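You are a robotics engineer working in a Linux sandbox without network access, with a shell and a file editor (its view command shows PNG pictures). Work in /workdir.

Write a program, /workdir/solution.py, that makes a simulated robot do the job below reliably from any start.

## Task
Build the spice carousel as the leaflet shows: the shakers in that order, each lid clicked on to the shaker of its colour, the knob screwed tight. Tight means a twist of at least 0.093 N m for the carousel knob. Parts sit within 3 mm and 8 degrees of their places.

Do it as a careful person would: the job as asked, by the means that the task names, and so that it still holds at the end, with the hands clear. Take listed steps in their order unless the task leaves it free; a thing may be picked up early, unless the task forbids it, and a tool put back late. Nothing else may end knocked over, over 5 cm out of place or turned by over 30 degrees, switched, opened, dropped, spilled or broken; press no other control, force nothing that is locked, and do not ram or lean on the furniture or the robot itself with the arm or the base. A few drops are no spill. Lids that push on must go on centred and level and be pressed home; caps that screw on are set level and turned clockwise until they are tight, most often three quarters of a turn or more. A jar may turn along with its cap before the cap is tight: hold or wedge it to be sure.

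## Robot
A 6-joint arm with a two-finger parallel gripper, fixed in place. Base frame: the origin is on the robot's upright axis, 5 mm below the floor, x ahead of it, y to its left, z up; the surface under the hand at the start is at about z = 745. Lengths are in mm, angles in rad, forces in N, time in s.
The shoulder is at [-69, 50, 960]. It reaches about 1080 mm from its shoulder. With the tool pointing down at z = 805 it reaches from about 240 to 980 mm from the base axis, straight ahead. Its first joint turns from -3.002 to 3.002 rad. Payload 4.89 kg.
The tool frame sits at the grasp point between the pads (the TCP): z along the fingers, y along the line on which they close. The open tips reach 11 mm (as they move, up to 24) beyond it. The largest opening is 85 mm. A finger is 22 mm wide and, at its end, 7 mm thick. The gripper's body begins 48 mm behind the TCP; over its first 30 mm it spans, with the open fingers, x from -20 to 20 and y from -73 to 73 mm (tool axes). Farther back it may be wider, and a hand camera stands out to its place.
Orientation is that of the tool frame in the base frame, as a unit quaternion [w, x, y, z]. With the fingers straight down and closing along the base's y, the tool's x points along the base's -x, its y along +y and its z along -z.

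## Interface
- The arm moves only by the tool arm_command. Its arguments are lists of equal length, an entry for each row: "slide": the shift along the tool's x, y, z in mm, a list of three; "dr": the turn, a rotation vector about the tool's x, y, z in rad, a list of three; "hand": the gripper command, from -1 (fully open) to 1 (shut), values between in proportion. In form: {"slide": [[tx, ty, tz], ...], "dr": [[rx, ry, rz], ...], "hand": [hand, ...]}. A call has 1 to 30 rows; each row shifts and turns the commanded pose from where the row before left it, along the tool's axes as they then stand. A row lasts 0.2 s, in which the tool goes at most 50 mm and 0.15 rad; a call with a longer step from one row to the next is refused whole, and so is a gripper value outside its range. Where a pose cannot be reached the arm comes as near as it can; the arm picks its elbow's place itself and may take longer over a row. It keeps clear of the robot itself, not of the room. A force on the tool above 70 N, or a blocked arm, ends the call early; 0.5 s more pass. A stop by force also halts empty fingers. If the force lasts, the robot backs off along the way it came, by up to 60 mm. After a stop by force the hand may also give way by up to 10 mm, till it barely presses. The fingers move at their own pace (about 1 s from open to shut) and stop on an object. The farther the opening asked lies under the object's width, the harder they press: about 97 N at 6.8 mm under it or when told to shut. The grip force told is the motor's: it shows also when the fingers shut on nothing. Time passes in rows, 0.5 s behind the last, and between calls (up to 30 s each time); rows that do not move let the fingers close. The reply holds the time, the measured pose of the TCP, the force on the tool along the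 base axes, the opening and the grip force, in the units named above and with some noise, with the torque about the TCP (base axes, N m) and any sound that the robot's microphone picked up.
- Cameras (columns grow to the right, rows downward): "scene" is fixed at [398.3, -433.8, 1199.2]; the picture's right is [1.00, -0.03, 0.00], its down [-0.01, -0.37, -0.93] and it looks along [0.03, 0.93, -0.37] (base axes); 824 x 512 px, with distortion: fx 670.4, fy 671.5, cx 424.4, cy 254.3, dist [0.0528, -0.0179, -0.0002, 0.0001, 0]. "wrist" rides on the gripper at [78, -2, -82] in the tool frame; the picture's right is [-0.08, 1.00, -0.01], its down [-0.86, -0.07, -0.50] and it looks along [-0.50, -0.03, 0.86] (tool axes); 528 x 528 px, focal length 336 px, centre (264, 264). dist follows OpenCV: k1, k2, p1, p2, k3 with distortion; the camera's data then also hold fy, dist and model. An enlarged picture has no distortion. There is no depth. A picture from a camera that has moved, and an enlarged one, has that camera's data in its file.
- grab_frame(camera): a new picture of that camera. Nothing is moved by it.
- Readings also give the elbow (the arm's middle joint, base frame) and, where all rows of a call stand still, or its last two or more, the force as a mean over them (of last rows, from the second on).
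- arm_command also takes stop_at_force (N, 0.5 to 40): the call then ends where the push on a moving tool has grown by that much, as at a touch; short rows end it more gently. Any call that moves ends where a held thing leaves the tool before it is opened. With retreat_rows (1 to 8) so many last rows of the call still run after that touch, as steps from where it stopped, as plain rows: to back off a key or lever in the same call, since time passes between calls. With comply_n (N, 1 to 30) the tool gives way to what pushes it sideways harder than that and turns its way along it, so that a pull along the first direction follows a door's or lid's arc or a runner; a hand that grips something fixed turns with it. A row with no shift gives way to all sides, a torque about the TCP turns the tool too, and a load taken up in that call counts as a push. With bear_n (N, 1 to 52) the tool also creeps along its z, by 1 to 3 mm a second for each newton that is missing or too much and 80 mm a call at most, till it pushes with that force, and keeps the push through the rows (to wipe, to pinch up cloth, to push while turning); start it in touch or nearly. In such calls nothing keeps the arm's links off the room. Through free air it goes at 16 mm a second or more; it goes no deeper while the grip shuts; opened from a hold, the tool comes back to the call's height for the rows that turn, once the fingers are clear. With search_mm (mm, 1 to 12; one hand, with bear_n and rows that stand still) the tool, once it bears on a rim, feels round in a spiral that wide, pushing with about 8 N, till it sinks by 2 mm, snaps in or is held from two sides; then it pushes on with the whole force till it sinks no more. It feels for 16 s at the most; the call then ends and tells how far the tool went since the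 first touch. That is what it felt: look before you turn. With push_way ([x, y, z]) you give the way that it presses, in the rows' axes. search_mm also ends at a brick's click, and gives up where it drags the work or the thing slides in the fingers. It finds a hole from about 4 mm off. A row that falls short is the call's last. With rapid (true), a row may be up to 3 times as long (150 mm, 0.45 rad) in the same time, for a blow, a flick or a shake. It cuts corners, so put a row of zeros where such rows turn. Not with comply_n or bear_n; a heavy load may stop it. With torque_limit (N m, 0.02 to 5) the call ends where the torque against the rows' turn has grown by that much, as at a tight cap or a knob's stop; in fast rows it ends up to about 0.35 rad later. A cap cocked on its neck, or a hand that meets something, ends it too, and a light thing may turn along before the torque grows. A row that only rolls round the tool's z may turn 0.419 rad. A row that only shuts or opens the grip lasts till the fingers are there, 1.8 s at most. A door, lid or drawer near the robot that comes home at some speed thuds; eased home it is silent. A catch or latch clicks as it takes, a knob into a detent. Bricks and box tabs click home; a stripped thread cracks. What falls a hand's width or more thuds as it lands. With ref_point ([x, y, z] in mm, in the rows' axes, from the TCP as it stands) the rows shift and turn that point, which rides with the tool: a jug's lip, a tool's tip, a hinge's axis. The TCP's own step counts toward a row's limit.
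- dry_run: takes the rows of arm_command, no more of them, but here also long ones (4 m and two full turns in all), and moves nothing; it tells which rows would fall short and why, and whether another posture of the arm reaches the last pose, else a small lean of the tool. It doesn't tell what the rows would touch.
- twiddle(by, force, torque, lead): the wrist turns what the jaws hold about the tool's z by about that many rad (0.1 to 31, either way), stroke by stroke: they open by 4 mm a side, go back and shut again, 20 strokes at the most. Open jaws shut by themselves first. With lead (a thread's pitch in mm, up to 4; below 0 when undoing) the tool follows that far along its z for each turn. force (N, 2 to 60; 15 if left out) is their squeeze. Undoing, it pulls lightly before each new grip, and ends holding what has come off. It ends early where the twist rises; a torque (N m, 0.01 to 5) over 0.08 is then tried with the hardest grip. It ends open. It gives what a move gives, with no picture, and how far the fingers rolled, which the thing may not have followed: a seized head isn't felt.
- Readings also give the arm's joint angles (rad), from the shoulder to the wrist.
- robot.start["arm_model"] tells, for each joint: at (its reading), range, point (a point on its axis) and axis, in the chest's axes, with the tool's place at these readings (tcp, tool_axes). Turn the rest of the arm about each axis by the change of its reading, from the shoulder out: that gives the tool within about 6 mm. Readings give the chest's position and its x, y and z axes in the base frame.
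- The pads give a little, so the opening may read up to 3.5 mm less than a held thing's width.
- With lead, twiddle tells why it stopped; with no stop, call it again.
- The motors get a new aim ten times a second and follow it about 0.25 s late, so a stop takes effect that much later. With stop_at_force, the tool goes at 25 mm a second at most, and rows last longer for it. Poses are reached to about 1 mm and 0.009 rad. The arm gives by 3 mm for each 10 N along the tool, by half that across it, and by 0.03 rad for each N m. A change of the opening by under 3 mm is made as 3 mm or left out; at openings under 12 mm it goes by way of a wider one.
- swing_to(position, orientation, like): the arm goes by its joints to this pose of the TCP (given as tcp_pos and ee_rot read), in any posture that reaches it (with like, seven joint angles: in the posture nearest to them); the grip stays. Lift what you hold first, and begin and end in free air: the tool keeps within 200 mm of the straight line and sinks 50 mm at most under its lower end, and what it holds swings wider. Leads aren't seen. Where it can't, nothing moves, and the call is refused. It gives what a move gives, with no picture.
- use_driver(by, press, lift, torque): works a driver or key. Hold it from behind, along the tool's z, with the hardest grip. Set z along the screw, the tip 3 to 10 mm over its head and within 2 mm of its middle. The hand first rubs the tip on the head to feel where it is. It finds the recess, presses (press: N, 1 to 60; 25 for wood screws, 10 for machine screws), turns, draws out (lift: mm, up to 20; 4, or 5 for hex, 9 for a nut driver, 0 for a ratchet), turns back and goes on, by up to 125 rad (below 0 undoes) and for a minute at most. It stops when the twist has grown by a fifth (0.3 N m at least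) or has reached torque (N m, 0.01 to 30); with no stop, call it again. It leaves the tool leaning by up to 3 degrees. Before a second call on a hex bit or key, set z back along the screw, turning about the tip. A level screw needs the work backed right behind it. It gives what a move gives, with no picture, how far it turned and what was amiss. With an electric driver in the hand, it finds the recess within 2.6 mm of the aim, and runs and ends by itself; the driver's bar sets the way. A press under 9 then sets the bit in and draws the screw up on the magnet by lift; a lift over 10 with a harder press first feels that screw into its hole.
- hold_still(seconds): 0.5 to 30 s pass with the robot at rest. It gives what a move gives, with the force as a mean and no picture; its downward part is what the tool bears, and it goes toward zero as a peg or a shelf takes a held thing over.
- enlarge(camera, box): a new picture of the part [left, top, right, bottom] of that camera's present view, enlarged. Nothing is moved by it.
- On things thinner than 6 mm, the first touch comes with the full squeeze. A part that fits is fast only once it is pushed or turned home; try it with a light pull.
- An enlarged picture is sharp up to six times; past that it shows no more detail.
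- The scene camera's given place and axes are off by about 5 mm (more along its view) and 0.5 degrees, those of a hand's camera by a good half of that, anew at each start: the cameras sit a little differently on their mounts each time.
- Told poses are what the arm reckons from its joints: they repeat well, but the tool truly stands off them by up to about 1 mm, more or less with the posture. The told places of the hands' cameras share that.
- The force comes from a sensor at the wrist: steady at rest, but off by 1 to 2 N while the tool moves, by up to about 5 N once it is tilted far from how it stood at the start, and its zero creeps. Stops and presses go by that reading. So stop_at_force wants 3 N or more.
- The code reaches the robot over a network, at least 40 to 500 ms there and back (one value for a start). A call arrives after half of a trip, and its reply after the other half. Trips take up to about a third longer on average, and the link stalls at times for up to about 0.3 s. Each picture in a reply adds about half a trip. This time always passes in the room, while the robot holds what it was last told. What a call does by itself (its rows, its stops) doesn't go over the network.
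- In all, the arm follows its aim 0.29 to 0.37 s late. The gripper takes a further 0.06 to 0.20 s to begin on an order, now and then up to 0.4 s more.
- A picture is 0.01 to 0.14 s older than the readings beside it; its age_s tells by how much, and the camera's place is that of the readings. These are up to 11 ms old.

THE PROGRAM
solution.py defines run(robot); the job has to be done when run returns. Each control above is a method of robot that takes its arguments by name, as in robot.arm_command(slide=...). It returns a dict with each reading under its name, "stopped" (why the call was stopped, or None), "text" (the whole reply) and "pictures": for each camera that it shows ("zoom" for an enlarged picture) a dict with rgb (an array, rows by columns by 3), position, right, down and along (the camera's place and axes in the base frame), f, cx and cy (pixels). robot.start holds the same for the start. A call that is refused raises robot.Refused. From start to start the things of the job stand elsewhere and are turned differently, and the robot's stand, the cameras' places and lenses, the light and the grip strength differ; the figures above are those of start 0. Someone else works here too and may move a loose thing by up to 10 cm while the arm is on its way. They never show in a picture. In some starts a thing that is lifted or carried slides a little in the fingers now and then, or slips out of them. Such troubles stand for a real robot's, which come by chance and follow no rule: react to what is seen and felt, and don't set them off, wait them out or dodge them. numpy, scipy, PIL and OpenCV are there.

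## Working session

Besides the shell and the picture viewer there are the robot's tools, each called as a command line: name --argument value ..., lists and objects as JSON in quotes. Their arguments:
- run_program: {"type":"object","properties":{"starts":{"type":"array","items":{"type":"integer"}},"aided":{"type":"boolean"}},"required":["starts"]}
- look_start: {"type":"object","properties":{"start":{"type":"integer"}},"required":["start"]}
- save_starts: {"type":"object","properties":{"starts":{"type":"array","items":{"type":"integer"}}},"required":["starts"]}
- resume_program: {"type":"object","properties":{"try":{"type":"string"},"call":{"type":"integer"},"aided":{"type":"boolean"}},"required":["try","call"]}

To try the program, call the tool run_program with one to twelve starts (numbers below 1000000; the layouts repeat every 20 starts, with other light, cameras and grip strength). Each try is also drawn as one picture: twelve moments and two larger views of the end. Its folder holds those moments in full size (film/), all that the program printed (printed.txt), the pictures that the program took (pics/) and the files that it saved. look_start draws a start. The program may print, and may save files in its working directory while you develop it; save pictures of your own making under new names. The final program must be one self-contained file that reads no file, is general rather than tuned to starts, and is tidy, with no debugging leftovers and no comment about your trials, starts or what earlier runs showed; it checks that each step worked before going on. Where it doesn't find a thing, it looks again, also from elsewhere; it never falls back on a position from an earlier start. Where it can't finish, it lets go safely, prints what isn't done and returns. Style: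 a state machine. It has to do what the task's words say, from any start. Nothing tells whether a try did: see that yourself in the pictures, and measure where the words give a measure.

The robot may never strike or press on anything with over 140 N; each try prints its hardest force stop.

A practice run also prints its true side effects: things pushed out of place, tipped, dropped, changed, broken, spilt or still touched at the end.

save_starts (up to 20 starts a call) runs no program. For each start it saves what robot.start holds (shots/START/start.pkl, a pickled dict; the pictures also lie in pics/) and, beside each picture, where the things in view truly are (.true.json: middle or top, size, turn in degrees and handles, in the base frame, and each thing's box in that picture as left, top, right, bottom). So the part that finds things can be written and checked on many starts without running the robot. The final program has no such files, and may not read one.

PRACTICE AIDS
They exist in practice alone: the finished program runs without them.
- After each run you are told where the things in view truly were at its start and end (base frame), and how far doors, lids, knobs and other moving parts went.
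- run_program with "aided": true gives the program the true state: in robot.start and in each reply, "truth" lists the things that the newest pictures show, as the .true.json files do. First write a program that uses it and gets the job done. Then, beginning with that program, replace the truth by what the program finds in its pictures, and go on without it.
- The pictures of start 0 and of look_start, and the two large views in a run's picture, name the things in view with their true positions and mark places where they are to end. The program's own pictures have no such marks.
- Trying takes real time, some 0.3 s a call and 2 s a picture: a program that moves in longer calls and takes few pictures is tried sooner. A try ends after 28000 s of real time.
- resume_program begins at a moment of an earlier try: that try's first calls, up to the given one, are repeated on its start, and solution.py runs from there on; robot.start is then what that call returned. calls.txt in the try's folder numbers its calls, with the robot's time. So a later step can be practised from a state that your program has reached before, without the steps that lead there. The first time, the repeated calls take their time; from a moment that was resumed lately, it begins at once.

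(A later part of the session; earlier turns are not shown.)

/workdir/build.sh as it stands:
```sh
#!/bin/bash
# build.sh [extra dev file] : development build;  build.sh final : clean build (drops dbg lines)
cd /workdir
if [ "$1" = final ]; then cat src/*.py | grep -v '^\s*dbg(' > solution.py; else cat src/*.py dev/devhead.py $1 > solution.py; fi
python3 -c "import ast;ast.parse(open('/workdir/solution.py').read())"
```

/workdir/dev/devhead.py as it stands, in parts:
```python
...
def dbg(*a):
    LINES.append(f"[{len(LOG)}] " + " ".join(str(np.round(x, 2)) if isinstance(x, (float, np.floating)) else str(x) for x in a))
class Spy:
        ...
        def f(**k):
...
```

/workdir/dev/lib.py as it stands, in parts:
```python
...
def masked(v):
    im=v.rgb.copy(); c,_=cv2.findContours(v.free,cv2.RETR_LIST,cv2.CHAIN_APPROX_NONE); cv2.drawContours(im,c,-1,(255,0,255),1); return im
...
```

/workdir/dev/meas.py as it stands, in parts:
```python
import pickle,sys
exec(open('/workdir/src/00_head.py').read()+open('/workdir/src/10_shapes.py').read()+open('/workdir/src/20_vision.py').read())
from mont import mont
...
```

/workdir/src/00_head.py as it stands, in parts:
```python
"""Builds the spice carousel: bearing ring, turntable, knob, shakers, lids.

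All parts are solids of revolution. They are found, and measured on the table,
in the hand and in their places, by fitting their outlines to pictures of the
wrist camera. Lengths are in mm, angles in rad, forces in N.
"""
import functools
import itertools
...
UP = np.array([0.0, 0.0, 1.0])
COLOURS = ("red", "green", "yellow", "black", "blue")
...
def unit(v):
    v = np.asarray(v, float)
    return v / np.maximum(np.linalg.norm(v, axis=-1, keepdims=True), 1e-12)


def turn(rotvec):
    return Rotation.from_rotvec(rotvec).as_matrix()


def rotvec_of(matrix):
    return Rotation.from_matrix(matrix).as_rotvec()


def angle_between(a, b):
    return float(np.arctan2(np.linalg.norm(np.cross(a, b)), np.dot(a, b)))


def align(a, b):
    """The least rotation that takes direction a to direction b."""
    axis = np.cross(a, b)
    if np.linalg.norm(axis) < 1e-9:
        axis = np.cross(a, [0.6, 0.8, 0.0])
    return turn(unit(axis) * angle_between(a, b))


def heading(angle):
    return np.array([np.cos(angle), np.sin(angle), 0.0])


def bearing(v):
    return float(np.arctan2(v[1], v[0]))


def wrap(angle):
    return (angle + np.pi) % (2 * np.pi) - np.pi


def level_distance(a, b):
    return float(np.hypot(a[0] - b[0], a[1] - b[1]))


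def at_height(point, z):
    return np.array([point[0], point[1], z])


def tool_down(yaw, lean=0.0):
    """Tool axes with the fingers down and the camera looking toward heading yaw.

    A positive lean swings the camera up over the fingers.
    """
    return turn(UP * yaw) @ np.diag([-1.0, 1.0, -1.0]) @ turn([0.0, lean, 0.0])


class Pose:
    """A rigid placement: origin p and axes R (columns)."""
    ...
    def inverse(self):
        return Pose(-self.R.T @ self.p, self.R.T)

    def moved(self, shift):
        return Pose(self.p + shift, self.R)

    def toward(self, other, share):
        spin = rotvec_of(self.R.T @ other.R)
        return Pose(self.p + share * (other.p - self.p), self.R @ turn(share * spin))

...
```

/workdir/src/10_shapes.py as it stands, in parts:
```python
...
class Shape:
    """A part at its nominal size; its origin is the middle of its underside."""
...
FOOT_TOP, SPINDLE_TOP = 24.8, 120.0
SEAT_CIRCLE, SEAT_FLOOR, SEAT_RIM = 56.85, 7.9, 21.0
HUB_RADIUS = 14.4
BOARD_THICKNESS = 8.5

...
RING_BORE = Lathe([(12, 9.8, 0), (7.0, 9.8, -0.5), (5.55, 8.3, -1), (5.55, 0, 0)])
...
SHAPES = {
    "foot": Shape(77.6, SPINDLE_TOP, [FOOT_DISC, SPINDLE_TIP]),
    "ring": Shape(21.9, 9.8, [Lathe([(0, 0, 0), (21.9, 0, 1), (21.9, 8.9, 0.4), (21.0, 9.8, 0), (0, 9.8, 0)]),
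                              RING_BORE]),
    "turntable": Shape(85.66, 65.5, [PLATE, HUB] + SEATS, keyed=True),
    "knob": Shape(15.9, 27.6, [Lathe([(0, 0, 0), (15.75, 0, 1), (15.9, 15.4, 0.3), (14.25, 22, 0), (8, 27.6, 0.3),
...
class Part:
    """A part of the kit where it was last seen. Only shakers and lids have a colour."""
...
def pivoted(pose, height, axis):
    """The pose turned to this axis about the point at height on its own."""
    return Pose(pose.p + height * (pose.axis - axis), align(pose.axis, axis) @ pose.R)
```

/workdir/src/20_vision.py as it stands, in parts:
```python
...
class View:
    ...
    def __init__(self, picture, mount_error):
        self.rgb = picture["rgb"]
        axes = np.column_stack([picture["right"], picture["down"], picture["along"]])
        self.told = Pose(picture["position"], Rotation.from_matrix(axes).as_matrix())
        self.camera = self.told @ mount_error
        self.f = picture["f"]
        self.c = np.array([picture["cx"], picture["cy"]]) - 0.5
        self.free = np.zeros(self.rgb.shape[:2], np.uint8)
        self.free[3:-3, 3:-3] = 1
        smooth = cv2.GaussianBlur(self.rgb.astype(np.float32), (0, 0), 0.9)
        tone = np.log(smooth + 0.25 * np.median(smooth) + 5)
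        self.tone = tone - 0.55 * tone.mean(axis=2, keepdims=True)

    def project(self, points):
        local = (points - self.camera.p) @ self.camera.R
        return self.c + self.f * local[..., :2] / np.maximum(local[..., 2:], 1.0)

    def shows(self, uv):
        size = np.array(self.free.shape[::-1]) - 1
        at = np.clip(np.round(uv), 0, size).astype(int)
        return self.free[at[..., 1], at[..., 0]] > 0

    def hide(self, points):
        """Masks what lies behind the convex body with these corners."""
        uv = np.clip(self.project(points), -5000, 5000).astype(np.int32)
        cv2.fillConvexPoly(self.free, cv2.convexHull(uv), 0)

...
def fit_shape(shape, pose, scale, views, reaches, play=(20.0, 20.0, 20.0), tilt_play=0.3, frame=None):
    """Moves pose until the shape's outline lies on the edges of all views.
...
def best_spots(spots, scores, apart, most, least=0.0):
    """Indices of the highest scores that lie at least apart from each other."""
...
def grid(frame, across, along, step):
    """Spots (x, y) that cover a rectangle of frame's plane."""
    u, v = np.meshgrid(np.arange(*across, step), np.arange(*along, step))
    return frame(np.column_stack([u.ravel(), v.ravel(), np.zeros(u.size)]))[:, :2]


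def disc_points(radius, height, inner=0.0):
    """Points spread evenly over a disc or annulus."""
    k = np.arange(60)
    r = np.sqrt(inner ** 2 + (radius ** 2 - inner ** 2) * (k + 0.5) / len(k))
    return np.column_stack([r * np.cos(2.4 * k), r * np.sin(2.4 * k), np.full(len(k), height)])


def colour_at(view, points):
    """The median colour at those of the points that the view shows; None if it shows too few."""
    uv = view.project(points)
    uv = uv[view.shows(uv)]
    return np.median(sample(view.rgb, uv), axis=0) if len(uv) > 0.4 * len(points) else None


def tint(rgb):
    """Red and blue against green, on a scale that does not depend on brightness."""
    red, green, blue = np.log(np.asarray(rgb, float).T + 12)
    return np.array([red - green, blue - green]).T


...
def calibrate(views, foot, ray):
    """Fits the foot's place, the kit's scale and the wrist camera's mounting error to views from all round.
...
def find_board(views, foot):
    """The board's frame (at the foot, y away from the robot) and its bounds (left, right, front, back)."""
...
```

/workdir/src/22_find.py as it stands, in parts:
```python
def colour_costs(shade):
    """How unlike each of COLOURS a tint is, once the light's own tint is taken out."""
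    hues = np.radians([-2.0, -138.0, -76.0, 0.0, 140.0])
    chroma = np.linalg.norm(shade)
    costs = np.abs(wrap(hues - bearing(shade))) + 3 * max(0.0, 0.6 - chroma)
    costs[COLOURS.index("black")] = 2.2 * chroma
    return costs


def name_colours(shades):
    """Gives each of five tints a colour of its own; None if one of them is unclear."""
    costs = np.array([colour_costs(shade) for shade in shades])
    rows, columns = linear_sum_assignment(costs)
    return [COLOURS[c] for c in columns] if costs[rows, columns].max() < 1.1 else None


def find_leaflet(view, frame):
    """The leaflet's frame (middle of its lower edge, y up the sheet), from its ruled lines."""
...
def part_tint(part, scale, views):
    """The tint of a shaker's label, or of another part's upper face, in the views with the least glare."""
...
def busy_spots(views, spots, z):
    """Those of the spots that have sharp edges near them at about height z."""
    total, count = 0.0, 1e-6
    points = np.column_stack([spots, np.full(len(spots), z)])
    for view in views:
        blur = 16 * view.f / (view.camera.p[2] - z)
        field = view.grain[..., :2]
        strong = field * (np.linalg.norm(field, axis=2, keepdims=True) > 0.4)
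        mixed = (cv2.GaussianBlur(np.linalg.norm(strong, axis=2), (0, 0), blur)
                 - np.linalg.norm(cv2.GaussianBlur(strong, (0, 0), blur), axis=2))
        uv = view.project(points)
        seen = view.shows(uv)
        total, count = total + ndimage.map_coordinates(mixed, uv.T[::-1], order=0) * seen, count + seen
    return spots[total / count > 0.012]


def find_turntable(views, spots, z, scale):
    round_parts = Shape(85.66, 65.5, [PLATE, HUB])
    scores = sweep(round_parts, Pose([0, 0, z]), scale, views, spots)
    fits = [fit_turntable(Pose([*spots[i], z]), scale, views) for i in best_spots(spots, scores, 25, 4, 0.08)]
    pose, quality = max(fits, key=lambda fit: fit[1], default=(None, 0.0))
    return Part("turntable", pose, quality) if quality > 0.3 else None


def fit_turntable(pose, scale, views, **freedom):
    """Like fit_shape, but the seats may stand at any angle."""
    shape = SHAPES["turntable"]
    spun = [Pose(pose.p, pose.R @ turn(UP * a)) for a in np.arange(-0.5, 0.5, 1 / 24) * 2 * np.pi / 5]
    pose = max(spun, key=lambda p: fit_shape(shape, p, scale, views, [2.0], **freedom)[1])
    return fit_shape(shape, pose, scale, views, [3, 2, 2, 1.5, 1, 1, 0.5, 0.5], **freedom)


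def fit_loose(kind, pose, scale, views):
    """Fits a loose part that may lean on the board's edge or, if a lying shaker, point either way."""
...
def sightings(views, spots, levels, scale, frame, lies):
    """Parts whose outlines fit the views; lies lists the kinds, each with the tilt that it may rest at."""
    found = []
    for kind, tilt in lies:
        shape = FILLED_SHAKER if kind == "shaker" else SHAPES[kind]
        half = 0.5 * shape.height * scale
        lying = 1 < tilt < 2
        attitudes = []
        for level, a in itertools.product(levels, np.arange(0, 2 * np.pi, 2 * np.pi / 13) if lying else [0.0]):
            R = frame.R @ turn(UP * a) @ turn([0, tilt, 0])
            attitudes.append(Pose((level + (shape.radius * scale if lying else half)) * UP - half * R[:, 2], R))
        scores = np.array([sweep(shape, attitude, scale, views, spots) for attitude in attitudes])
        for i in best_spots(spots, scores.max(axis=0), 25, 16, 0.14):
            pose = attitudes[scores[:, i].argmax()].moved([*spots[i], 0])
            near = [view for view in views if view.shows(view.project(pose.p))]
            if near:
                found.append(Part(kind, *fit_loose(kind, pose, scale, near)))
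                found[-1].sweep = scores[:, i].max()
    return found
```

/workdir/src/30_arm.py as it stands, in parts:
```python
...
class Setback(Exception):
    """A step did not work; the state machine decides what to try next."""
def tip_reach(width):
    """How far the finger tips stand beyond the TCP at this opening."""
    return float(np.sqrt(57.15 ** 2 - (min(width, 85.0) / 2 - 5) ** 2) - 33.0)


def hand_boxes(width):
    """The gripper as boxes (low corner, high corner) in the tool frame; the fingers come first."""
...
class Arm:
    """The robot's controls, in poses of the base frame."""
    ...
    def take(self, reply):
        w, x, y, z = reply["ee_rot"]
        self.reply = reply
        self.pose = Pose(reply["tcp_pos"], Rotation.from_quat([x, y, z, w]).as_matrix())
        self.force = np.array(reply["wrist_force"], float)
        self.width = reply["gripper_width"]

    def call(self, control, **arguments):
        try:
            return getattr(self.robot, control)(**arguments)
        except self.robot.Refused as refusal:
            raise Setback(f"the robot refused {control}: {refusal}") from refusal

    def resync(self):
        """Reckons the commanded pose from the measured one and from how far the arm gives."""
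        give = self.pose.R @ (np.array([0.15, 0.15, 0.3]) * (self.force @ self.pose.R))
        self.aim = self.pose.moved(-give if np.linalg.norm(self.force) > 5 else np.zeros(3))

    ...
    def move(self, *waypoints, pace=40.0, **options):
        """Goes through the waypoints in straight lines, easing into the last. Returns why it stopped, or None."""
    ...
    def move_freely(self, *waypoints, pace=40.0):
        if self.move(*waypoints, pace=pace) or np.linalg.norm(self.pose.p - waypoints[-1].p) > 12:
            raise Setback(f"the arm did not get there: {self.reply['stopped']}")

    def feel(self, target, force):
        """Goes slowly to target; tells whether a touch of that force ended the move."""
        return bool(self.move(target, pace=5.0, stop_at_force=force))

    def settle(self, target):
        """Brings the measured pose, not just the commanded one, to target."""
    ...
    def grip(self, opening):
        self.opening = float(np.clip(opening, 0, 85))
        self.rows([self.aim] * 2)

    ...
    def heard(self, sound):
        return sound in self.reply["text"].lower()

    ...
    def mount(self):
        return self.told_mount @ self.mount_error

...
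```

```bash
cd /workdir/src && python3 - <<'EOF'
import re
p='22_find.py'; s=open(p).read()
a=s.index('def colour_costs'); b=s.index('def name_colours')
s=s[:a]+'''def colour_costs(shade):
    """How unlike each of COLOURS a tint is, once the light's own tint is taken out."""
    pure = np.array([(1.2, -0.1), (-0.5, -0.65), (0.22, -1.25), (0.05, -0.05), (-0.4, 0.55)])
    depth = np.clip(pure @ shade / np.sum(pure ** 2, axis=1), 0.55, 2.0)
    return np.linalg.norm(shade - depth[:, None] * pure, axis=1) / np.maximum(depth * np.linalg.norm(pure, axis=1), 1)


'''+s[b:]
s=s.replace('max() < 1.1 else','max() < 0.5 else').replace('total / count > 0.012','total / count > 0.03')
s=s.replace('''                found[-1].sweep = scores[:, i].max()
''','')
s+='''def has_bore(part, scale, views):
    """Tells the ring from a lid by the hole in its middle."""
    pose = part.pose.moved((part.shape.height - SHAPES["ring"].height) * scale * part.pose.axis)
    return fit_shape(Shape(7.0, 9.8, [RING_BORE]), pose, scale, views, [1.5, 1], (1, 1, 1), 1e-3)[1] > 0.3


def overlap(a, b, scale):
    return np.linalg.norm((a.middle(scale) - b.middle(scale)) * [1, 1, 0.4]) < 0.9 * (a.shape.radius + b.shape.radius)


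def find_small_parts(views, spots, levels, scale, frame, cast, wanted):
    """The wanted parts (by name) that the views show. Rarer ways to lie are tried while some are missing."""
    stages = ([("ring", 0), ("lid", 0), ("knob", 0), ("shaker", 0)], [("shaker", np.pi / 2)],
              [("knob", np.pi / 2), ("lid", np.pi / 2), ("ring", np.pi / 2), ("shaker", np.pi)])
    seen, parts = [], {}
    for stage in stages:
        doubtful = {name.split()[-1] for name in wanted if name not in parts or parts[name].quality < 0.52}
        for part in parts.values():
            if part.quality >= 0.52:
                spots = spots[np.linalg.norm(spots - part.middle(scale)[:2], axis=1) > part.shape.radius + 12]
        lies = [lie for lie in stage if lie[0] in doubtful]
        for part in sightings(views, spots, levels, scale, frame, lies) if len(spots) else []:
            near = [view for view in views if view.shows(view.project(part.middle(scale)))]
            if part.quality < 0.36 or not near:
                continue
            if part.kind in ("ring", "lid") and part.pose.tilt < 1 and has_bore(part, scale, near) != (part.kind == "ring"):
                part.quality -= 0.2
            shade = part_tint(part, scale, near)
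            if shade is not None:
                seen.append((part, colour_costs(shade - cast)))
        kept = []
        for part, costs in sorted(seen, key=lambda sight: -sight[0].quality):
            if not any(overlap(part, other, scale) for other, _ in kept):
                kept.append((part, costs))
        merit = np.zeros((len(wanted), len(kept)))
        for (i, name), (j, (part, costs)) in itertools.product(enumerate(wanted), enumerate(kept)):
            *colour, kind = name.split()
            if kind == part.kind:
                cost = costs[COLOURS.index(colour[0])] if colour else 0.0
                merit[i, j] = max(part.quality - 0.3 - 0.6 * max(cost - 0.1, 0), 0)
        parts = {}
        for i, j in zip(*linear_sum_assignment(-merit)):
            if merit[i, j] > 0:
                *colour, kind = wanted[i].split()
                parts[wanted[i]] = Part(kind, kept[j][0].pose, kept[j][0].quality, *colour)
    return parts


'''
open(p,'w').write(s)
p='20_vision.py'; s=open(p).read().replace('float).T + 12)','float).T + 7)'); open(p,'w').write(s)
EOF
cat > 40_plan.py <<'EOF'
# ---------------------------------------------------------------- planning

@functools.lru_cache(maxsize=None)
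def hand_spheres(width):
    """Rows of (x, y, z, radius) on the gripper's surface; all but the fingers get a margin."""
    rows = []
    for index, (low, high) in enumerate(hand_boxes(width)):
        step, margin = (6, 0.0) if index in (0, 1, 3, 4) else (14, 3.0)
        points = np.array(list(itertools.product(*(np.linspace(a, b, int((b - a) / step) + 2) for a, b in zip(low, high)))))
        outside = (np.isclose(points, low) | np.isclose(points, high)).any(axis=1)
        rows.append(np.pad(points[outside], ((0, 0), (0, 1)), constant_values=margin))
    return np.vstack(rows)


def cylinders(part):
    """The (radius, height) of the cylinders that hold the part."""
    special = {"turntable": [(85.7, SEAT_RIM), (HUB_RADIUS, 65.5)], "foot": [(77.6, FOOT_TOP), (5.0, SPINDLE_TOP)]}
    return special.get(part.kind, [(part.shape.radius, part.shape.height)])


def hull_points(radius, height):
    return np.array([radius * heading(a) + h * UP for a in np.arange(16) * np.pi / 8 for h in (0, height)])


class World:
    """What is known of the table and the things on it, and which moves keep clear of them."""

    def __init__(self, arm, foot, scale):
        self.arm, self.scale = arm, scale
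        self.frame = Pose(foot.p, turn(UP * (bearing(foot.p) - np.pi / 2)))
        self.bounds = np.array([-350.0, 350.0, -180.0, 140.0])
        self.sheet = self.frame @ Pose([0, 150, -3], turn([np.pi / 3, 0, 0]))
        self.cast = np.zeros(2)
        self.loose, self.built = {}, {}
        self.held = self.in_hand = None

    @property
    def board(self):
        return self.frame.p[2]

    def things(self):
        return [Part("foot", self.frame), *self.built.values(), *self.loose.values()]

    def on_board(self, points, margin=0.0):
        u, v, _ = self.frame.inverse()(points).T
        left, right, front, back = self.bounds
        return (u > left + margin) & (u < right - margin) & (v > front + margin) & (v < back - margin)

    def room(self, spheres, ignore=None):
        """The least distance of these spheres from the things, the leaflet and the wall behind it."""
        points = spheres[:, :3]
        beside_sheet = np.abs(self.sheet.inverse()(points) - [0, 150, -90]) - [215, 155, 95]
        gaps = [np.linalg.norm(np.maximum(beside_sheet, 0), axis=1), 160 - (points - self.sheet.p) @ self.frame.R[:, 1]]
        for thing in self.things():
            if thing is not ignore:
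                x, y, z = ((points - thing.pose.p) @ thing.pose.R).T
                for radius, height in np.array(cylinders(thing)) * self.scale:
                    out, over = np.hypot(x, y) - radius, np.abs(z - height / 2) - height / 2
                    gaps.append(np.hypot(np.maximum(out, 0), np.maximum(over, 0)) + np.minimum(np.maximum(out, over), 0))
        return float((np.min(gaps, axis=0) - spheres[:, 3]).min())

    def clearance(self, tool, width, ignore=None, with_load=False):
        """The room round hand and arm at this pose; minus infinity if out of reach or into the table."""
        links = self.arm.linkage.spheres(tool)
        if links is None:
            return -np.inf
        hand = hand_spheres(round(width))
        spheres = [links, np.column_stack([tool(hand[:, :3]), hand[:, 3]])]
        if with_load and self.held:
            load = (tool @ self.in_hand)(hull_points(*cylinders(self.held)[0]) * self.scale)
            spheres.append(np.pad(load, ((0, 0), (0, 1))))
        spheres = np.vstack(spheres)
        ground = self.board - BOARD_THICKNESS * ~self.on_board(spheres[:, :3], -1.0)
        if (spheres[:, 2] - spheres[:, 3] - ground).min() < 0.2:
            return -np.inf
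        return self.room(spheres, ignore)

    def within_reach(self, tool):
        """The pose, drawn in toward the robot as far as it takes to reach it."""
        for pull in range(0, 400, 10):
            nearer = tool.moved(-pull * heading(bearing(tool.p)))
            if self.arm.linkage.spheres(nearer) is not None:
                return nearer
        return tool

    def underside(self, R):
        """How far the hand and its load reach below the TCP with these tool axes."""
        points = hand_spheres(round(self.arm.width))[:, :3]
        if self.held:
            points = np.vstack([points, self.in_hand(hull_points(*cylinders(self.held)[0]) * self.scale)])
        return float(-(points @ R[2]).min())

    def route(self, goal):
        """Waypoints to goal: up, across above the height of a shaker, and down."""
        start, width = self.arm.aim, self.arm.width
        swings = [align(-UP, end.axis) for end in (start, goal)]
        rolls = [wrap(bearing(-(swing.T @ end.R)[:, 0]) - bearing(end.p)) for swing, end in zip(swings, (start, goal))]
        halfway = (start.p + goal.p) / 2
        middle = Pose(halfway, turn(sum(rotvec_of(s) for s in swings) / 2) @ tool_down(bearing(halfway) + np.mean(rolls)))
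        for height in range(80, 330, 20):
            raised = []
            for end in (start, middle, goal):
                z = max(end.p[2], self.board + height + self.underside(end.R))
                raised.append(self.within_reach(Pose(at_height(end.p, z), end.R)))
            legs = zip([start] + raised, raised + [goal], (0.5, 10.0, 10.0, 0.5))
            if all(self.leg_is_clear(a, b, width, margin) for a, b, margin in legs):
                return [w for w, end in zip(raised, (start, None, goal))
                        if end is None or np.linalg.norm(w.p - end.p) > 1] + [goal]
        raise Setback("there is no clear way for the arm")

    def leg_is_clear(self, a, b, width, margin):
        count = int(np.linalg.norm(b.p - a.p) / 20 + np.linalg.norm(rotvec_of(a.R.T @ b.R)) / 0.15)
        return all(self.clearance(a.toward(b, (i + 0.5) / count), width, with_load=True) > margin for i in range(count))

    def stance(self, point, yaw, distance, ahead, aside=0.0, lean=0.0):
        """A pose of the tool from which the camera sees point at that distance and at those angles."""
        R = tool_down(yaw, lean)
        ray = R @ unit([-np.tan(ahead), np.tan(aside), 1.0])
        return Pose(point - distance * ray - R @ self.arm.mount.p, R)

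    def viewpoint(self, point, yaw, distance, ahead, aside):
        """Like stance, but leaning or backing off as far as reach and room demand."""
        for lean, farther in itertools.product((0.0, -0.1, -0.2, -0.3, -0.45, -0.6), (0, 30, 70, 120)):
            tool = self.stance(point, yaw, distance + farther, max(ahead + lean, 0.17), aside, lean)
            if self.clearance(tool, self.arm.width, with_load=True) > 15:
                return tool
        raise Setback("there is no place to look from")

    def grasp_pose(self, part, closing, lean):
        """The tool's pose that holds the part across closing, leaning by lean from its axis."""
        flipped = part.pose.tilt > 2.3
        axis = -part.pose.axis if flipped else part.pose.axis
        bottom = part.pose.p + flipped * part.shape.height * self.scale * part.pose.axis
        low = {"turntable": 38.0, "shaker": 27.0, "ring": 1.4}.get(part.kind, 2.0) * self.scale
        R = np.column_stack([np.cross(closing, -axis), closing, -axis]) @ turn([0, lean, 0])
        pinch = bottom + (low + 10 * np.cos(lean) + 11 * abs(np.sin(lean))) * axis
        return Pose(pinch - (tip_reach(self.girth(part)) - 10) * R[:, 2], R)

    def girth(self, part):
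        return 2 * self.scale * (HUB_RADIUS if part.kind == "turntable" else part.shape.radius)

    def hover_over(self, grasp):
        """The pose from which the fingers come down to grasp, with their tips above a shaker's height."""
        way = unit(UP - grasp.R[2, 1] * grasp.R[:, 1])
        rise = max(self.board + 82 + self.underside(grasp.R) - grasp.p[2], 50)
        return grasp.moved(way * rise / way[2])

    def plan_grasp(self, part):
        """The best grasp as (tool pose, opening, direct). Unless direct, the part has to be set down and taken anew."""
        girth, tilt, axis = self.girth(part), part.pose.tilt, part.pose.axis
        level = unit(np.cross(axis, UP)) if 0.05 < tilt < 3.09 else self.frame.R[:, 0]
        level = unit(level - (level @ axis) * axis)
        closings = [c for c in (turn(axis * a) @ level for a in np.arange(36) * np.pi / 18)
                    if abs(c[2]) < (0.1 if 0.8 < tilt < 2.3 else 0.26)]
        fitting = [RING_LEAN, -RING_LEAN] if part.kind == "ring" else [0.0]
        others = [a for size in (0.0, 0.2, 0.35, 0.5, 0.65, 0.8, 0.95, 1.08) for a in {size, -size}]
        choices = [(False, [0.79, -0.79])] if tilt > 2.3 else [(True, fitting), (False, others)]
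        for direct, leans in choices:
            ranked = []
            for closing, lean in itertools.product(closings, leans):
                tool = self.grasp_pose(part, closing, lean)
                slant = angle_between(tool.axis, -UP)
                if slant < 1.1 and self.arm.linkage.spheres(self.hover_over(tool)) is not None:
                    cost = 2 * self.awkwardness(tool) + 8 * slant ** 2 + 8 * lean ** 2 + 15 * abs(closing[2])
                    ranked.append((cost, tool))
            best = (-np.inf, None, None)
            for (cost, tool), spare in itertools.product(sorted(ranked, key=lambda r: r[0]), (16.0, 8.0)):
                cost += 0.5 * (16 - spare)
                if 12 - cost <= best[0]:
                    continue
                hover = self.hover_over(tool)
                room = min(self.clearance(tool, girth, part),
                           *(self.clearance(tool.toward(hover, s), girth + spare, part) for s in (0, 0.25, 0.5, 1)))
                merit = min(2 * room, 12) - cost
                if room > 1 and merit > best[0] and (direct or self.plan_rest(part, tool.inverse() @ part.pose)):
                    best = (merit, tool, girth + spare)
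            if best[1]:
                return best[1], best[2], direct
        raise Setback(f"there is no room to grasp the {part.name}")

    def awkwardness(self, tool):
        """How far the hand is rolled from having its camera on the robot's side."""
        return abs(wrap(bearing(-(align(-UP, tool.axis).T @ tool.R)[:, 0]) - bearing(tool.p)))

    def plan_placing(self, part, in_hand, places):
        """Of these poses of the part, the one that leaves the hand the most room to put it there and let go."""
        girth, best = self.girth(part), (-np.inf, None)
        ranked = [(2 * self.awkwardness(place @ in_hand.inverse()), place) for place in places]
        for cost, place in sorted(ranked, key=lambda r: r[0]):
            if 10 - cost <= best[0]:
                break
            tool = place @ in_hand.inverse()
            room = min(self.clearance(tool.moved(rise * UP), girth + 10, part) for rise in (0, 30, 115))
            if room > 0 and min(room, 10) - cost > best[0]:
                best = (min(room, 10) - cost, place)
        return best[1]

    def free_spots(self, part):
        """A few places on the board, clear of everything else, where the part can be set down."""
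        radius = part.shape.radius * self.scale
        spots = grid(self.frame, self.bounds[:2], self.bounds[2:], 20.0)
        spots = spots[self.on_board(np.pad(spots, ((0, 0), (0, 1))), min(radius + 25, 60))]
        others = [thing for thing in self.things() if thing is not part]
        room = np.min([np.linalg.norm(spots - t.middle(self.scale)[:2], axis=1) - t.shape.radius for t in others], axis=0)
        merit = np.minimum(room - radius, 90) - 0.25 * np.maximum(np.linalg.norm(spots, axis=1) - 720, 0)
        merit[room < radius + 15] = -np.inf
        return [at_height(spots[i], self.board) for i in best_spots(spots, merit, 70, 5, -100)]

    def plan_rest(self, part, in_hand):
        """Where and how to set the held part down: upright, or on its side if it is held upside down."""
        flipped = in_hand.axis[2] > 0.2
        lean = np.arctan2(in_hand.axis[0], -in_hand.axis[2])
        lean -= flipped * np.sign(lean) * np.pi / 2
        for spot in self.free_spots(part):
            places = []
            for yaw in np.arange(24) * np.pi / 12:
                R = tool_down(yaw, lean) @ in_hand.R
                if flipped:
                    places.append(Pose(spot + part.shape.radius * self.scale * UP, R))
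                else:
                    places.append(Pose(spot, align(R[:, 2], UP) @ R))
            place = self.plan_placing(part, in_hand, places)
            if place:
                return place
        return None


EOF
sed -i 's/^BOARD_THICKNESS = 8.5/BOARD_THICKNESS = 8.5\nRING_LEAN = 0.48  # the hand leans so that the spindle passes beside its palm/' 10_shapes.py
cat > 50_job.py <<'EOF'
# ----------------------------------------------------------- state machine

class State(enum.Enum):
    FIND_FOOT = enum.auto()
    READ_LEAFLET = enum.auto()
    SURVEY = enum.auto()
    LOCATE = enum.auto()
    PICK = enum.auto()
    SET_DOWN = enum.auto()
    CARRY = enum.auto()
    LOWER = enum.auto()
    SCREW = enum.auto()
    PRESS = enum.auto()
    INSPECT = enum.auto()
    RECOVER = enum.auto()
    FINISH = enum.auto()
    DONE = enum.auto()


class Job:
    """Takes the leaflet's steps one by one: locate, pick, carry, fit, inspect."""

    def __init__(self, robot):
        self.arm = Arm(robot)
        self.scene = robot.start["pictures"]["scene"]
        self.world = self.seats = self.place = None
        self.steps = ["ring", "turntable", "knob"]
        self.setbacks = collections.Counter()

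    def run(self):
        state = State.FIND_FOOT
        while state is not State.DONE:
            dbg("STATE", state.name, self.step, self.arm.reply["clock"])
            try:
                state = getattr(self, state.name.lower())()
            except Setback as setback:
                print(f"{state.name} ({self.step}): {setback}")
                dbg("SETBACK", setback)
                self.setbacks[self.step] += 1
                if state is State.FINISH:
                    state = State.DONE
                else:
                    state = State.RECOVER if self.setbacks[self.step] < 3 else State.FINISH
        left = [name for name in self.steps if not self.world or name not in self.world.built]
        print("Not done: " + ", ".join(left) if left else "The carousel is built.")

    @property
    def step(self):
        """The name of the part that is to be fitted next."""
        return next((name for name in self.steps if not self.world or name not in self.world.built), None)

    # ------------------------------------------------------ moving and looking

    def travel(self, goal):
        self.arm.move_freely(*self.world.route(goal))

    def look(self, point=None, radius=None, subject=None):
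        """A view in which the held part, and shakers that stand before the subject, are masked."""
        world, view = self.world, self.arm.look(point, radius)
        if world.held and subject is not world.held:
            view.hide((self.arm.pose @ world.in_hand)(hull_points(*cylinders(world.held)[0]) * (world.scale + 0.06)))
        if subject and subject is not world.held:
            depth = np.linalg.norm(subject.middle(world.scale) - view.camera.p) + subject.shape.radius - 21
            for thing in world.things():
                if thing.kind == "shaker" and thing is not subject and not overlap(thing, subject, world.scale) \
                        and 60 < np.linalg.norm(thing.middle(world.scale) - view.camera.p) < depth:
                    view.hide(thing.pose(hull_points(21.5, 60) * world.scale))
        return view

    def close_views(self, part, yaw=None, count=3):
        """Enlarged views of the part from several sides."""
        middle = part.middle(self.world.scale)
        radius = np.hypot(part.shape.radius, part.shape.height / 2) + 12
        views = []
        for ahead, aside in ((0.33, -0.36), (0.33, 0.36), (0.15, 0.0))[:count]:
            ahead += 0.001 * radius
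            self.travel(self.world.viewpoint(middle, bearing(middle) if yaw is None else yaw, 165 + 1.3 * radius, ahead, aside))
            views.append(self.look(middle, radius, part))
        return views

    def overviews(self, places, height):
        """Whole pictures from above these places (x, y) of the board's frame."""
        world, views = self.world, []
        R = tool_down(bearing(world.frame.R[:, 1]))
        for u, v in places:
            tool = world.within_reach(Pose(world.frame([u, v, height]) - R @ self.arm.mount.p, R))
            if world.clearance(tool, self.arm.width) > 25:
                self.travel(tool)
                views.append(self.look())
        return views

    def colour_of(self, part, views):
        shade = part_tint(part, self.world.scale, views)
        dbg("tint", part.name, None if shade is None else shade - self.world.cast)
        return None if shade is None else COLOURS[int(colour_costs(shade - self.world.cast).argmin())]

    def check_grip(self):
        """Makes sure that the part is still between the fingers."""
        if not -4.5 < self.arm.width - self.world.girth(self.world.held) < 2.5:
            raise Setback(f"the fingers are {self.arm.width} mm apart, so they don't hold the {self.world.held.name}")

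    def measure_hold(self):
        """Measures how the part sits in the hand."""
        self.check_grip()
        world, arm, part = self.world, self.arm, self.world.held
        part.pose = arm.pose @ world.in_hand
        view = self.look(part.middle(world.scale), np.hypot(part.shape.radius, part.shape.height / 2) + 6, part)
        pose, quality = fit_held(part.shape, arm.pose, world.in_hand, world.scale, view)
        dbg("hold", part.name, world.in_hand.p, world.in_hand.axis, "->", pose.p, pose.axis, quality, arm.width, world.girth(part))
        if quality < 0.35:
            raise Setback(f"the {part.name} is not seen in the hand")
        world.in_hand = pose

    def let_go(self):
        """Opens the fingers a little and rises clear of the part."""
        world, arm, part = self.world, self.arm, self.world.held
        part.pose = arm.pose @ world.in_hand
        world.held, world.loose[part.name] = None, part
        arm.grip(world.girth(part) + 10)
        rise = max(world.board + 85 + world.underside(arm.aim.R) - arm.aim.p[2], 45)
        if level_distance(part.pose.p, world.frame.p) < 90:
            rise = max(world.board + 150 + world.underside(arm.aim.R) - arm.aim.p[2], 30)
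        arm.move_freely(arm.aim.moved(10 * UP), world.within_reach(arm.aim.moved(rise * UP)), pace=15.0)

    def tool_for(self, place):
        """The tool's pose that puts the held part on place's axis, rolled as little as may be."""
        part = self.arm.aim @ self.world.in_hand
        return Pose(place.p, align(part.axis, place.axis) @ part.R) @ self.world.in_hand.inverse()

    def height_left(self):
        """How far the held part is above its place."""
        return float((self.arm.pose @ self.world.in_hand).p[2] - self.place.p[2])

    # ------------------------------------------------------------------ states

    def find_foot(self):
        """Looks for the foot, first where the scene camera points, and calibrates the wrist camera on it."""
        arm, scene = self.arm, self.scene
        middle = scene["position"] + scene["along"] * (TABLE_GUESS + 85 - scene["position"][2]) / scene["along"][2]
        height = TABLE_GUESS + 415
        arm.move_freely(Pose(at_height(arm.aim.p, height), arm.aim.R))
        for swing, radius in ((0, 600), (0.2, 520), (0.6, 620), (1.1, 600), (-0.2, 720), (-0.6, 620), (-1.1, 600)):
            yaws = np.linspace(bearing(arm.aim.p), bearing(middle) + swing, 4)[1:]
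            arm.move_freely(*(Pose(radius * heading(yaw) + height * UP, tool_down(yaw)) for yaw in yaws))
            first = arm.look()
            foot, _ = find_foot(first, Pose(arm.pose.p, turn(UP * (yaws[-1] - np.pi / 2))), TABLE_GUESS)
            if foot is None:
                continue
            world = self.world = World(arm, foot, 1.0)
            views, aim = [], foot.p + 40 * UP
            for roll, ahead, aside, lean in ((0, 0.3, 0, 0), (1.5, 0.35, 0.2, 0), (0, 0.35, 0, -0.5),
                                             (-1.5, 0.35, -0.2, 0), (0, 0.3, 0, 0.45)):
                tool = world.within_reach(world.stance(aim, bearing(aim) + roll, 310, ahead, aside, lean))
                if world.clearance(tool, arm.width) > 25:
                    self.travel(tool)
                    views.append(arm.look(aim, 100))
            foot, scale, error, quality = calibrate(views, foot, unit(foot.p - first.camera.p))
            dbg("cal", foot.p, scale * 100, error.p, np.degrees(rotvec_of(error.R)), quality, len(views))
            if quality > 0.35 and len(views) > 3:
                arm.mount_error = error
                self.world = World(arm, foot, scale)
                return State.READ_LEAFLET
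            self.world = None
        raise Setback("the carousel's foot is not found")

    def read_leaflet(self):
        """Finds the board and the leaflet behind it, and reads the order of the shakers."""
        world = self.world
        world.frame, world.bounds = find_board(self.overviews([(-230, -190), (230, -190)], 430), world.frame)
        for shift, distance, lean in ((0, 400, -0.6), (60, 370, -0.5), (-60, 440, -0.7), (120, 420, -0.4)):
            aim = world.frame([0, 225, 120])
            self.travel(world.stance(aim, bearing(world.frame.R[:, 1]), distance, 0.2, 0, lean).moved(shift * world.frame.R[:, 0]))
            view = self.look(aim, 215)
            sheet = find_leaflet(view, world.frame)
            order, self.seats = read_leaflet(view, sheet) if sheet else (None, None)
            if order and self.seats:
                world.sheet = sheet
                self.steps += [f"{colour} {kind}" for kind in ("shaker", "lid") for colour in order]
                return State.SURVEY
        raise Setback("the leaflet can't be read")

    def survey(self):
        """Maps all parts that are still loose, looking again from other places while the next one is missing."""
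        world, views = self.world, []
        wanted = [name for name in self.steps if name not in world.built]
        rounds = (([(-270, -50), (-270, -270), (-50, -270), (170, -270), (390, -270), (390, -50), (170, -50), (-50, -50)], 420),
                  ([(-420, 40), (-420, -180), (-160, -360), (-160, -160), (60, -160), (60, -360), (280, -360),
                    (280, -160), (560, -330), (560, -150), (560, 60), (340, 80)], 370))
        for places, height in rounds:
            views += self.overviews(places, height)
            self.map_parts(views, wanted)
            if self.step in world.loose:
                return State.LOCATE
        raise Setback(f"the {self.step} is not found")

    def map_parts(self, views, wanted):
        world = self.world
        paper = [colour_at(view, world.sheet(disc_points(4, 0) + [x, 20, 0])) for view in views for x in (-190, -10, 112)]
        if any(rgb is not None for rgb in paper):
            world.cast = np.median([tint(rgb) for rgb in paper if rgb is not None], axis=0)
        spots = busy_spots(views, grid(world.frame, (-480, 750), (-400, 330), 3.0), world.board + 15)
        u, v, _ = world.frame.inverse()(np.pad(spots, ((0, 0), (0, 1)))).T
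        sheet = world.frame.inverse()(world.sheet.p)
        spots = spots[(np.hypot(u, v) > 85) & ((np.abs(u - sheet[0]) > 215) | (v < sheet[1]))]
        world.loose = {}
        turntable = find_turntable(views, spots, world.board, world.scale) if "turntable" in wanted else None
        if turntable:
            world.loose["turntable"] = turntable
            spots = spots[np.linalg.norm(spots - turntable.pose.p[:2], axis=1) > 88]
        world.loose.update(find_small_parts(views, spots, (world.board, world.board - BOARD_THICKNESS), world.scale,
                                            world.frame, world.cast, [name for name in wanted if name != "turntable"]))
        dbg("map", "; ".join(f"{n} {p.middle(world.scale).round()} t{np.degrees(p.pose.tilt):.0f} q{p.quality:.2f}" for n, p in world.loose.items()), "MISSING" * (len(wanted) - len(world.loose)))

    def locate(self):
        """Measures the next part from close by."""
        world, part = self.world, self.world.loose.get(self.step)
        if part is None:
            return State.SURVEY
        self.arm.opening = 85.0
        views = self.close_views(part)
        pose, quality = fit_loose(part.kind, part.pose, world.scale, views)
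        dbg("locate", part.name, pose.p, np.degrees(pose.tilt), quality, "moved", pose.p - part.pose.p, "above board", pose.p[2] - world.board)
        if quality < 0.45:
            raise Setback(f"the {part.name} is not where it was seen")
        part.pose = pivoted(pose, 0.8 * part.shape.height, UP) if pose.tilt < 0.05 else pose
        if part.colour and self.colour_of(part, views) != part.colour:
            raise Setback(f"what was taken for the {part.name} has another colour")
        return State.PICK

    def pick(self):
        world, arm, part = self.world, self.arm, self.world.loose[self.step]
        grasp, opening, direct = world.plan_grasp(part)
        dbg("grasp", grasp.p, "slant", np.degrees(angle_between(grasp.axis, -UP)), "roll", world.awkwardness(grasp), opening, direct, world.clearance(grasp, opening, part))
        arm.grip(opening)
        hover = world.hover_over(grasp)
        self.travel(hover)
        view = self.look(part.middle(world.scale), part.shape.radius + 25, part)
        pose, quality = fit_shape(part.shape, part.pose, world.scale, [view], [3, 2, 1, 0.5], (5, 5, 0.1), 1e-3)
        dbg("last look", pose.p - part.pose.p, quality)
        if quality < 0.3 or level_distance(pose.p, part.pose.p) > 3:
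            raise Setback(f"the {part.name} has moved")
        grasp, part.pose = grasp.moved(pose.p - part.pose.p), pose
        if arm.feel(grasp, 6) and np.linalg.norm(arm.pose.p - grasp.p) > 2:
            raise Setback(f"the fingers met something on the way to the {part.name}")
        arm.grip(world.girth(part) - SQUEEZE[part.kind])
        world.held, world.in_hand = world.loose.pop(part.name), arm.pose.inverse() @ part.pose
        self.check_grip()
        arm.move_freely(arm.aim.toward(hover, 0.1), hover, pace=20.0)
        self.measure_hold()
        return State.CARRY if direct else State.SET_DOWN

    def set_down(self):
        """Sets the held part on a free spot of the board, to take it anew from there."""
        world, arm = self.world, self.arm
        self.place = world.plan_rest(world.held, world.in_hand)
        if self.place is None:
            raise Setback("there is no place to set it down")
        self.travel((self.place @ world.in_hand.inverse()).moved(20 * UP))
        self.measure_hold()
        goal = self.tool_for(self.place)
        arm.move_freely(goal.moved(10 * UP), pace=10.0)
        if not arm.feel(goal.moved(-12 * UP), 4):
            raise Setback("the board was not felt")
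        dbg("set down", self.height_left())
        self.let_go()
        return State.LOCATE

    def home_of(self, part):
        """Where the middle of the part's underside ends up; for the knob, where it meets the spindle."""
        world, scale = self.world, self.world.scale
        if part.kind == "shaker":
            seat = SEAT_CIRCLE * heading(self.seats.index(part.colour) * 2 * np.pi / 5) + SEAT_FLOOR * UP
            return world.built["turntable"].pose(seat * scale)
        if part.kind == "lid":
            return world.built[f"{part.colour} shaker"].pose(LID_SEAT * scale * UP)
        height = {"ring": FOOT_TOP, "turntable": FOOT_TOP + SHAPES["ring"].height, "knob": KNOB_SEAT}[part.kind]
        return world.frame.p + height * scale * UP

    def track_turntable(self):
        """Follows the turntable, which spins freely, and what stands on it."""
        world, table = self.world, self.world.built["turntable"]
        middle = table.pose.p + 20 * UP
        self.travel(world.viewpoint(middle, bearing(middle), 290, 0.25, 0.0))
        view = self.look(middle, 95)
        for part in world.built.values():
            if part.kind == "shaker":
                view.hide(part.pose((hull_points(21.5, 50) + 18 * UP) * world.scale))
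        pose, quality = fit_turntable(table.pose, world.scale, [view], play=(0.5, 0.5, 0.1), tilt_play=1e-3)
        spin = rotvec_of(pose.R @ table.pose.R.T)[2]
        dbg("turntable", np.degrees(spin), pose.p - table.pose.p, quality)
        if quality < 0.2:
            raise Setback("the turntable is not seen on the foot")
        shift = Pose(table.pose.p, turn(spin * UP)) @ Pose(-table.pose.p)
        for part in world.built.values():
            part.pose = shift @ part.pose

    def carry(self):
        """Brings the part over its place and lines the two up."""
        world, arm, part = self.world, self.arm, self.world.held
        if part.colour:
            self.track_turntable()
        spins = np.arange(5) * 2 * np.pi / 5 - np.pi / 2 if part.kind == "turntable" else np.arange(48) * np.pi / 24
        places = [Pose(self.home_of(part), world.frame.R @ turn(spin * UP)) for spin in spins]
        self.place = world.plan_placing(part, world.in_hand, places)
        if self.place is None:
            raise Setback(f"the {part.name} can't be put in place as it is held")
        goal = self.place @ world.in_hand.inverse()
        if part.colour:
            base = world.built["turntable" if part.kind == "shaker" else f"{part.colour} shaker"]
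            views = self.close_views(base, bearing(-goal.R[:, 0]), 2)
            pose, quality = fit_shape(base.shape, base.pose, world.scale, views, [2, 1.5, 1, 0.5, 0.5], (2, 2, 1), 0.004)
            dbg("base", base.name, pose.p - base.pose.p, np.degrees(rotvec_of(pose.R @ base.pose.R.T)), quality)
            if quality < 0.2:
                raise Setback(f"the {base.name} is not seen")
            base.pose = pose
            self.place = Pose(self.home_of(part), self.place.R)
        entry = {"shaker": SEAT_RIM - SEAT_FLOOR, "lid": SHAPES["shaker"].height - LID_SEAT}
        top = self.place.p[2] + entry[part.kind] * world.scale if part.colour else world.board + SPINDLE_TOP * world.scale
        above = self.place.moved((top - self.place.p[2]) * UP)
        self.travel((above @ world.in_hand.inverse()).moved(16 * UP))
        self.measure_hold()
        start = self.tool_for(above.moved(4 * UP))
        arm.move_freely(start, pace=6.0)
        arm.settle(start)
        dbg("lined up", arm.pose.p - start.p, arm.force)
        return {"knob": State.SCREW, "lid": State.PRESS}.get(part.kind, State.LOWER)

    def lower(self):
        """Lowers the ring or the turntable down the spindle, or a shaker into its seat."""
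        arm = self.arm
        arm.feel(self.tool_for(self.place.moved(-4 * UP)), 9)
        dbg("lowered", self.height_left(), arm.force)
        if self.height_left() > 2.5:
            raise Setback("it sticks")
        self.let_go()
        return State.INSPECT

    def screw(self):
        arm = self.arm
        arm.feel(self.tool_for(self.place), 5)
        dbg("knob touch", self.height_left(), arm.force)
        for _ in range(6):
            arm.take(arm.call("twiddle", by=12.0, force=15, torque=0.15, lead=1.25))
            arm.resync()
            dbg("twiddled", self.height_left())
            if "twist" in arm.reply["text"]:
                break
        self.let_go()
        return State.INSPECT

    def press(self):
        arm = self.arm
        arm.feel(self.tool_for(self.place.moved(-3 * UP)), 6)
        dbg("lid touch", self.height_left(), arm.force)
        for force in (15, 25, 35, 45, 52):
            arm.rows([arm.aim] * 6, bear_n=force)
            dbg("pressed", force, self.height_left(), arm.force)
            if arm.heard("click"):
                break
        arm.move(arm.pose, pace=3.0)
        dbg("eased", self.height_left(), arm.force)
        self.let_go()
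        return State.INSPECT

    def inspect(self):
        """Looks whether the part that was just fitted sits in its place."""
        world, part = self.world, self.world.loose[self.step]
        self.arm.opening = 85.0
        views = self.close_views(part, count=2)
        pose, quality = fit_shape(part.shape, Pose(self.place.p, self.place.R), world.scale, views, [4, 3, 2, 1.5, 1, 0.5, 0.5], tilt_play=0.05)
        dbg("inspect", part.name, pose.p - self.place.p, np.degrees(pose.tilt), quality)
        part.pose = Pose(pose.p, align(pose.axis, UP) @ pose.R)
        if part.kind == "turntable":
            front = -world.frame.R[:, 1]
            part.pose = max((Pose(pose.p, part.pose.R @ turn(k * 2 * np.pi / 5 * UP)) for k in range(5)),
                            key=lambda p: p.R[:, 0] @ front)
        world.built[part.name] = world.loose.pop(part.name)
        return State.LOCATE if self.step else State.FINISH

    def recover(self):
        world, arm = self.world, self.arm
        if world is None:
            return State.FIND_FOOT
        if world.held:
            return State.DONE
        arm.move(world.within_reach(arm.aim.moved(60 * UP)), pace=15.0)
        return State.SURVEY

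    def finish(self):
        if self.world:
            self.travel(self.world.stance(self.world.frame.p, bearing(self.world.frame.p), 450, 0.5))
        return State.DONE


EOF
sed -i 's/^import functools/import collections\nimport enum\nimport functools/' 00_head.py
sed -i 's/^COLOURS = .*/&\nTABLE_GUESS = 745.0  # only to begin the search; the real heights are measured\nSQUEEZE = {"ring": 4.5, "turntable": 6.0, "knob": 4.0, "shaker": 4.5, "lid": 5.0}  # opening asked under the width/' 00_head.py
sed -i 's/^HUB_RADIUS = 14.4/HUB_RADIUS = 14.4\nKNOB_SEAT, LID_SEAT = 104.0, 57.0/' 10_shapes.py
cat >> 22_find.py <<'EOF'
def fit_held(shape, tool, in_hand, scale, view):
    """The pose of a part between the pads, in the tool frame. It may have slid or pivoted since in_hand."""
    def fit(guess, play, tilt_play, reaches):
        pose, quality = fit_shape(shape, tool @ guess, scale, [view], reaches, (play, 1.0, play), tilt_play, tool.R)
        return tool.inverse() @ pose, quality

    centred = pivoted(in_hand, 0.5 * shape.height, unit(in_hand.axis * [1, 0, 1]))
    centred = Pose(centred.p * [1, 0, 1], centred.R)
    kept = fit(centred, 0.5, 0.004, [1.5, 1, 0.7, 0.5, 0.3])
    free = fit(centred, 10.0, 0.2, [4, 3, 2, 2, 1.5, 1, 1, 0.7, 0.5, 0.3])
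    dbg("   held kept", kept[0].p, kept[0].axis * 57.3, kept[1], "free", free[0].p, free[0].axis * 57.3, free[1])
    if max(kept[1], free[1]) < 0.55:
        down = -tool.R[2]
        guesses = [pivoted(centred, 0.5 * shape.height, turn([0, a, 0]) @ centred.axis).moved(d * down)
                   for d in (0, 5, 10, 16) for a in (-0.3, 0, 0.3)]
        free = max([free] + [fit(g, 10.0, 0.2, [4, 3, 2, 2, 1.5, 1, 1, 0.7, 0.5, 0.3]) for g in guesses], key=lambda f: f[1])
    return free if free[1] > kept[1] + 0.06 else kept


EOF
cd ..; ./build.sh
```

```text
(no output)
```

run_program --starts '[19]' --aided true

```text
start 19: the program ran to its end; ended at 605 s after 318 calls; force stops 0; side effects: none; picture: runs/008_start19/film.png
truly, at the start (base frame, mm): bearing ring middle [491.0, -37.0, 755.0], turned -10.0 degrees; spice turntable middle [647.0, 229.0, 782.0], turned -132.0 degrees; red paprika shaker middle [568.0, -298.0, 783.0], turned 68.0 degrees; green marjoram shaker middle [534.0, -217.0, 783.0], turned 151.0 degrees; yellow caraway shaker middle [749.0, -329.0, 783.0], turned 69.0 degrees; black pepper shaker middle [527.0, -125.0, 783.0], turned 164.0 degrees; blue garlic shaker middle [715.0, -220.0, 783.0], turned 26.0 degrees; red shaker lid middle [479.0, -263.0, 757.0], turned 151.0 degrees; green shaker lid middle [742.0, -380.0, 757.0], turned -70.0 degrees; yellow shaker lid middle [473.0, 241.0, 757.0], turned 55.0 degrees; black shaker lid middle [456.0, 32.0, 755.0], turned 125.0 degrees; blue shaker lid middle [505.0, -399.0, 749.0], turned 167.0 degrees; carousel knob middle [492.0, 136.0, 764.0], turned -96.0 degrees; carousel foot middle [642.0, -39.0, 809.0], turned -91.0 degrees; carousel parts board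 middle [622.0, -39.0, 746.0], turned -91.0 degrees; spice carousel leaflet middle [898.0, -41.0, 874.0], turned -92.0 degrees
truly, at the end (base frame, mm): spice turntable middle [642.0, -38.0, 816.0], turned -180.0 degrees; red paprika shaker middle [590.0, -21.0, 824.0], turned 100.0 degrees; green marjoram shaker middle [611.0, -83.0, 824.0], turned -120.0 degrees; yellow caraway shaker middle [675.0, -83.0, 824.0], turned 69.0 degrees; black pepper shaker middle [695.0, -22.0, 824.0], turned -151.0 degrees; blue garlic shaker middle [643.0, 17.0, 824.0], turned 139.0 degrees; red shaker lid middle [479.0, -263.0, 757.0], turned 151.0 degrees; green shaker lid middle [742.0, -380.0, 757.0], turned -70.0 degrees; yellow shaker lid middle [473.0, 241.0, 757.0], turned 55.0 degrees; black shaker lid middle [456.0, 32.0, 755.0], turned 125.0 degrees; blue shaker lid middle [505.0, -399.0, 749.0], turned 167.0 degrees; carousel knob middle [642.0, -39.0, 868.0], turned 168.0 degrees; carousel foot middle [642.0, -39.0, 809.0], turned -109.0 degrees; carousel parts board middle [622.0, -39.0, 746.0], turned -91.0 degrees
PICK (red lid): there is no room to grasp the red lid
PICK (red lid): there is no room to grasp the red lid
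PICK (red lid): there is no room to grasp the red lid
Not done: red lid, green lid, yellow lid, black lid, blue lid
```

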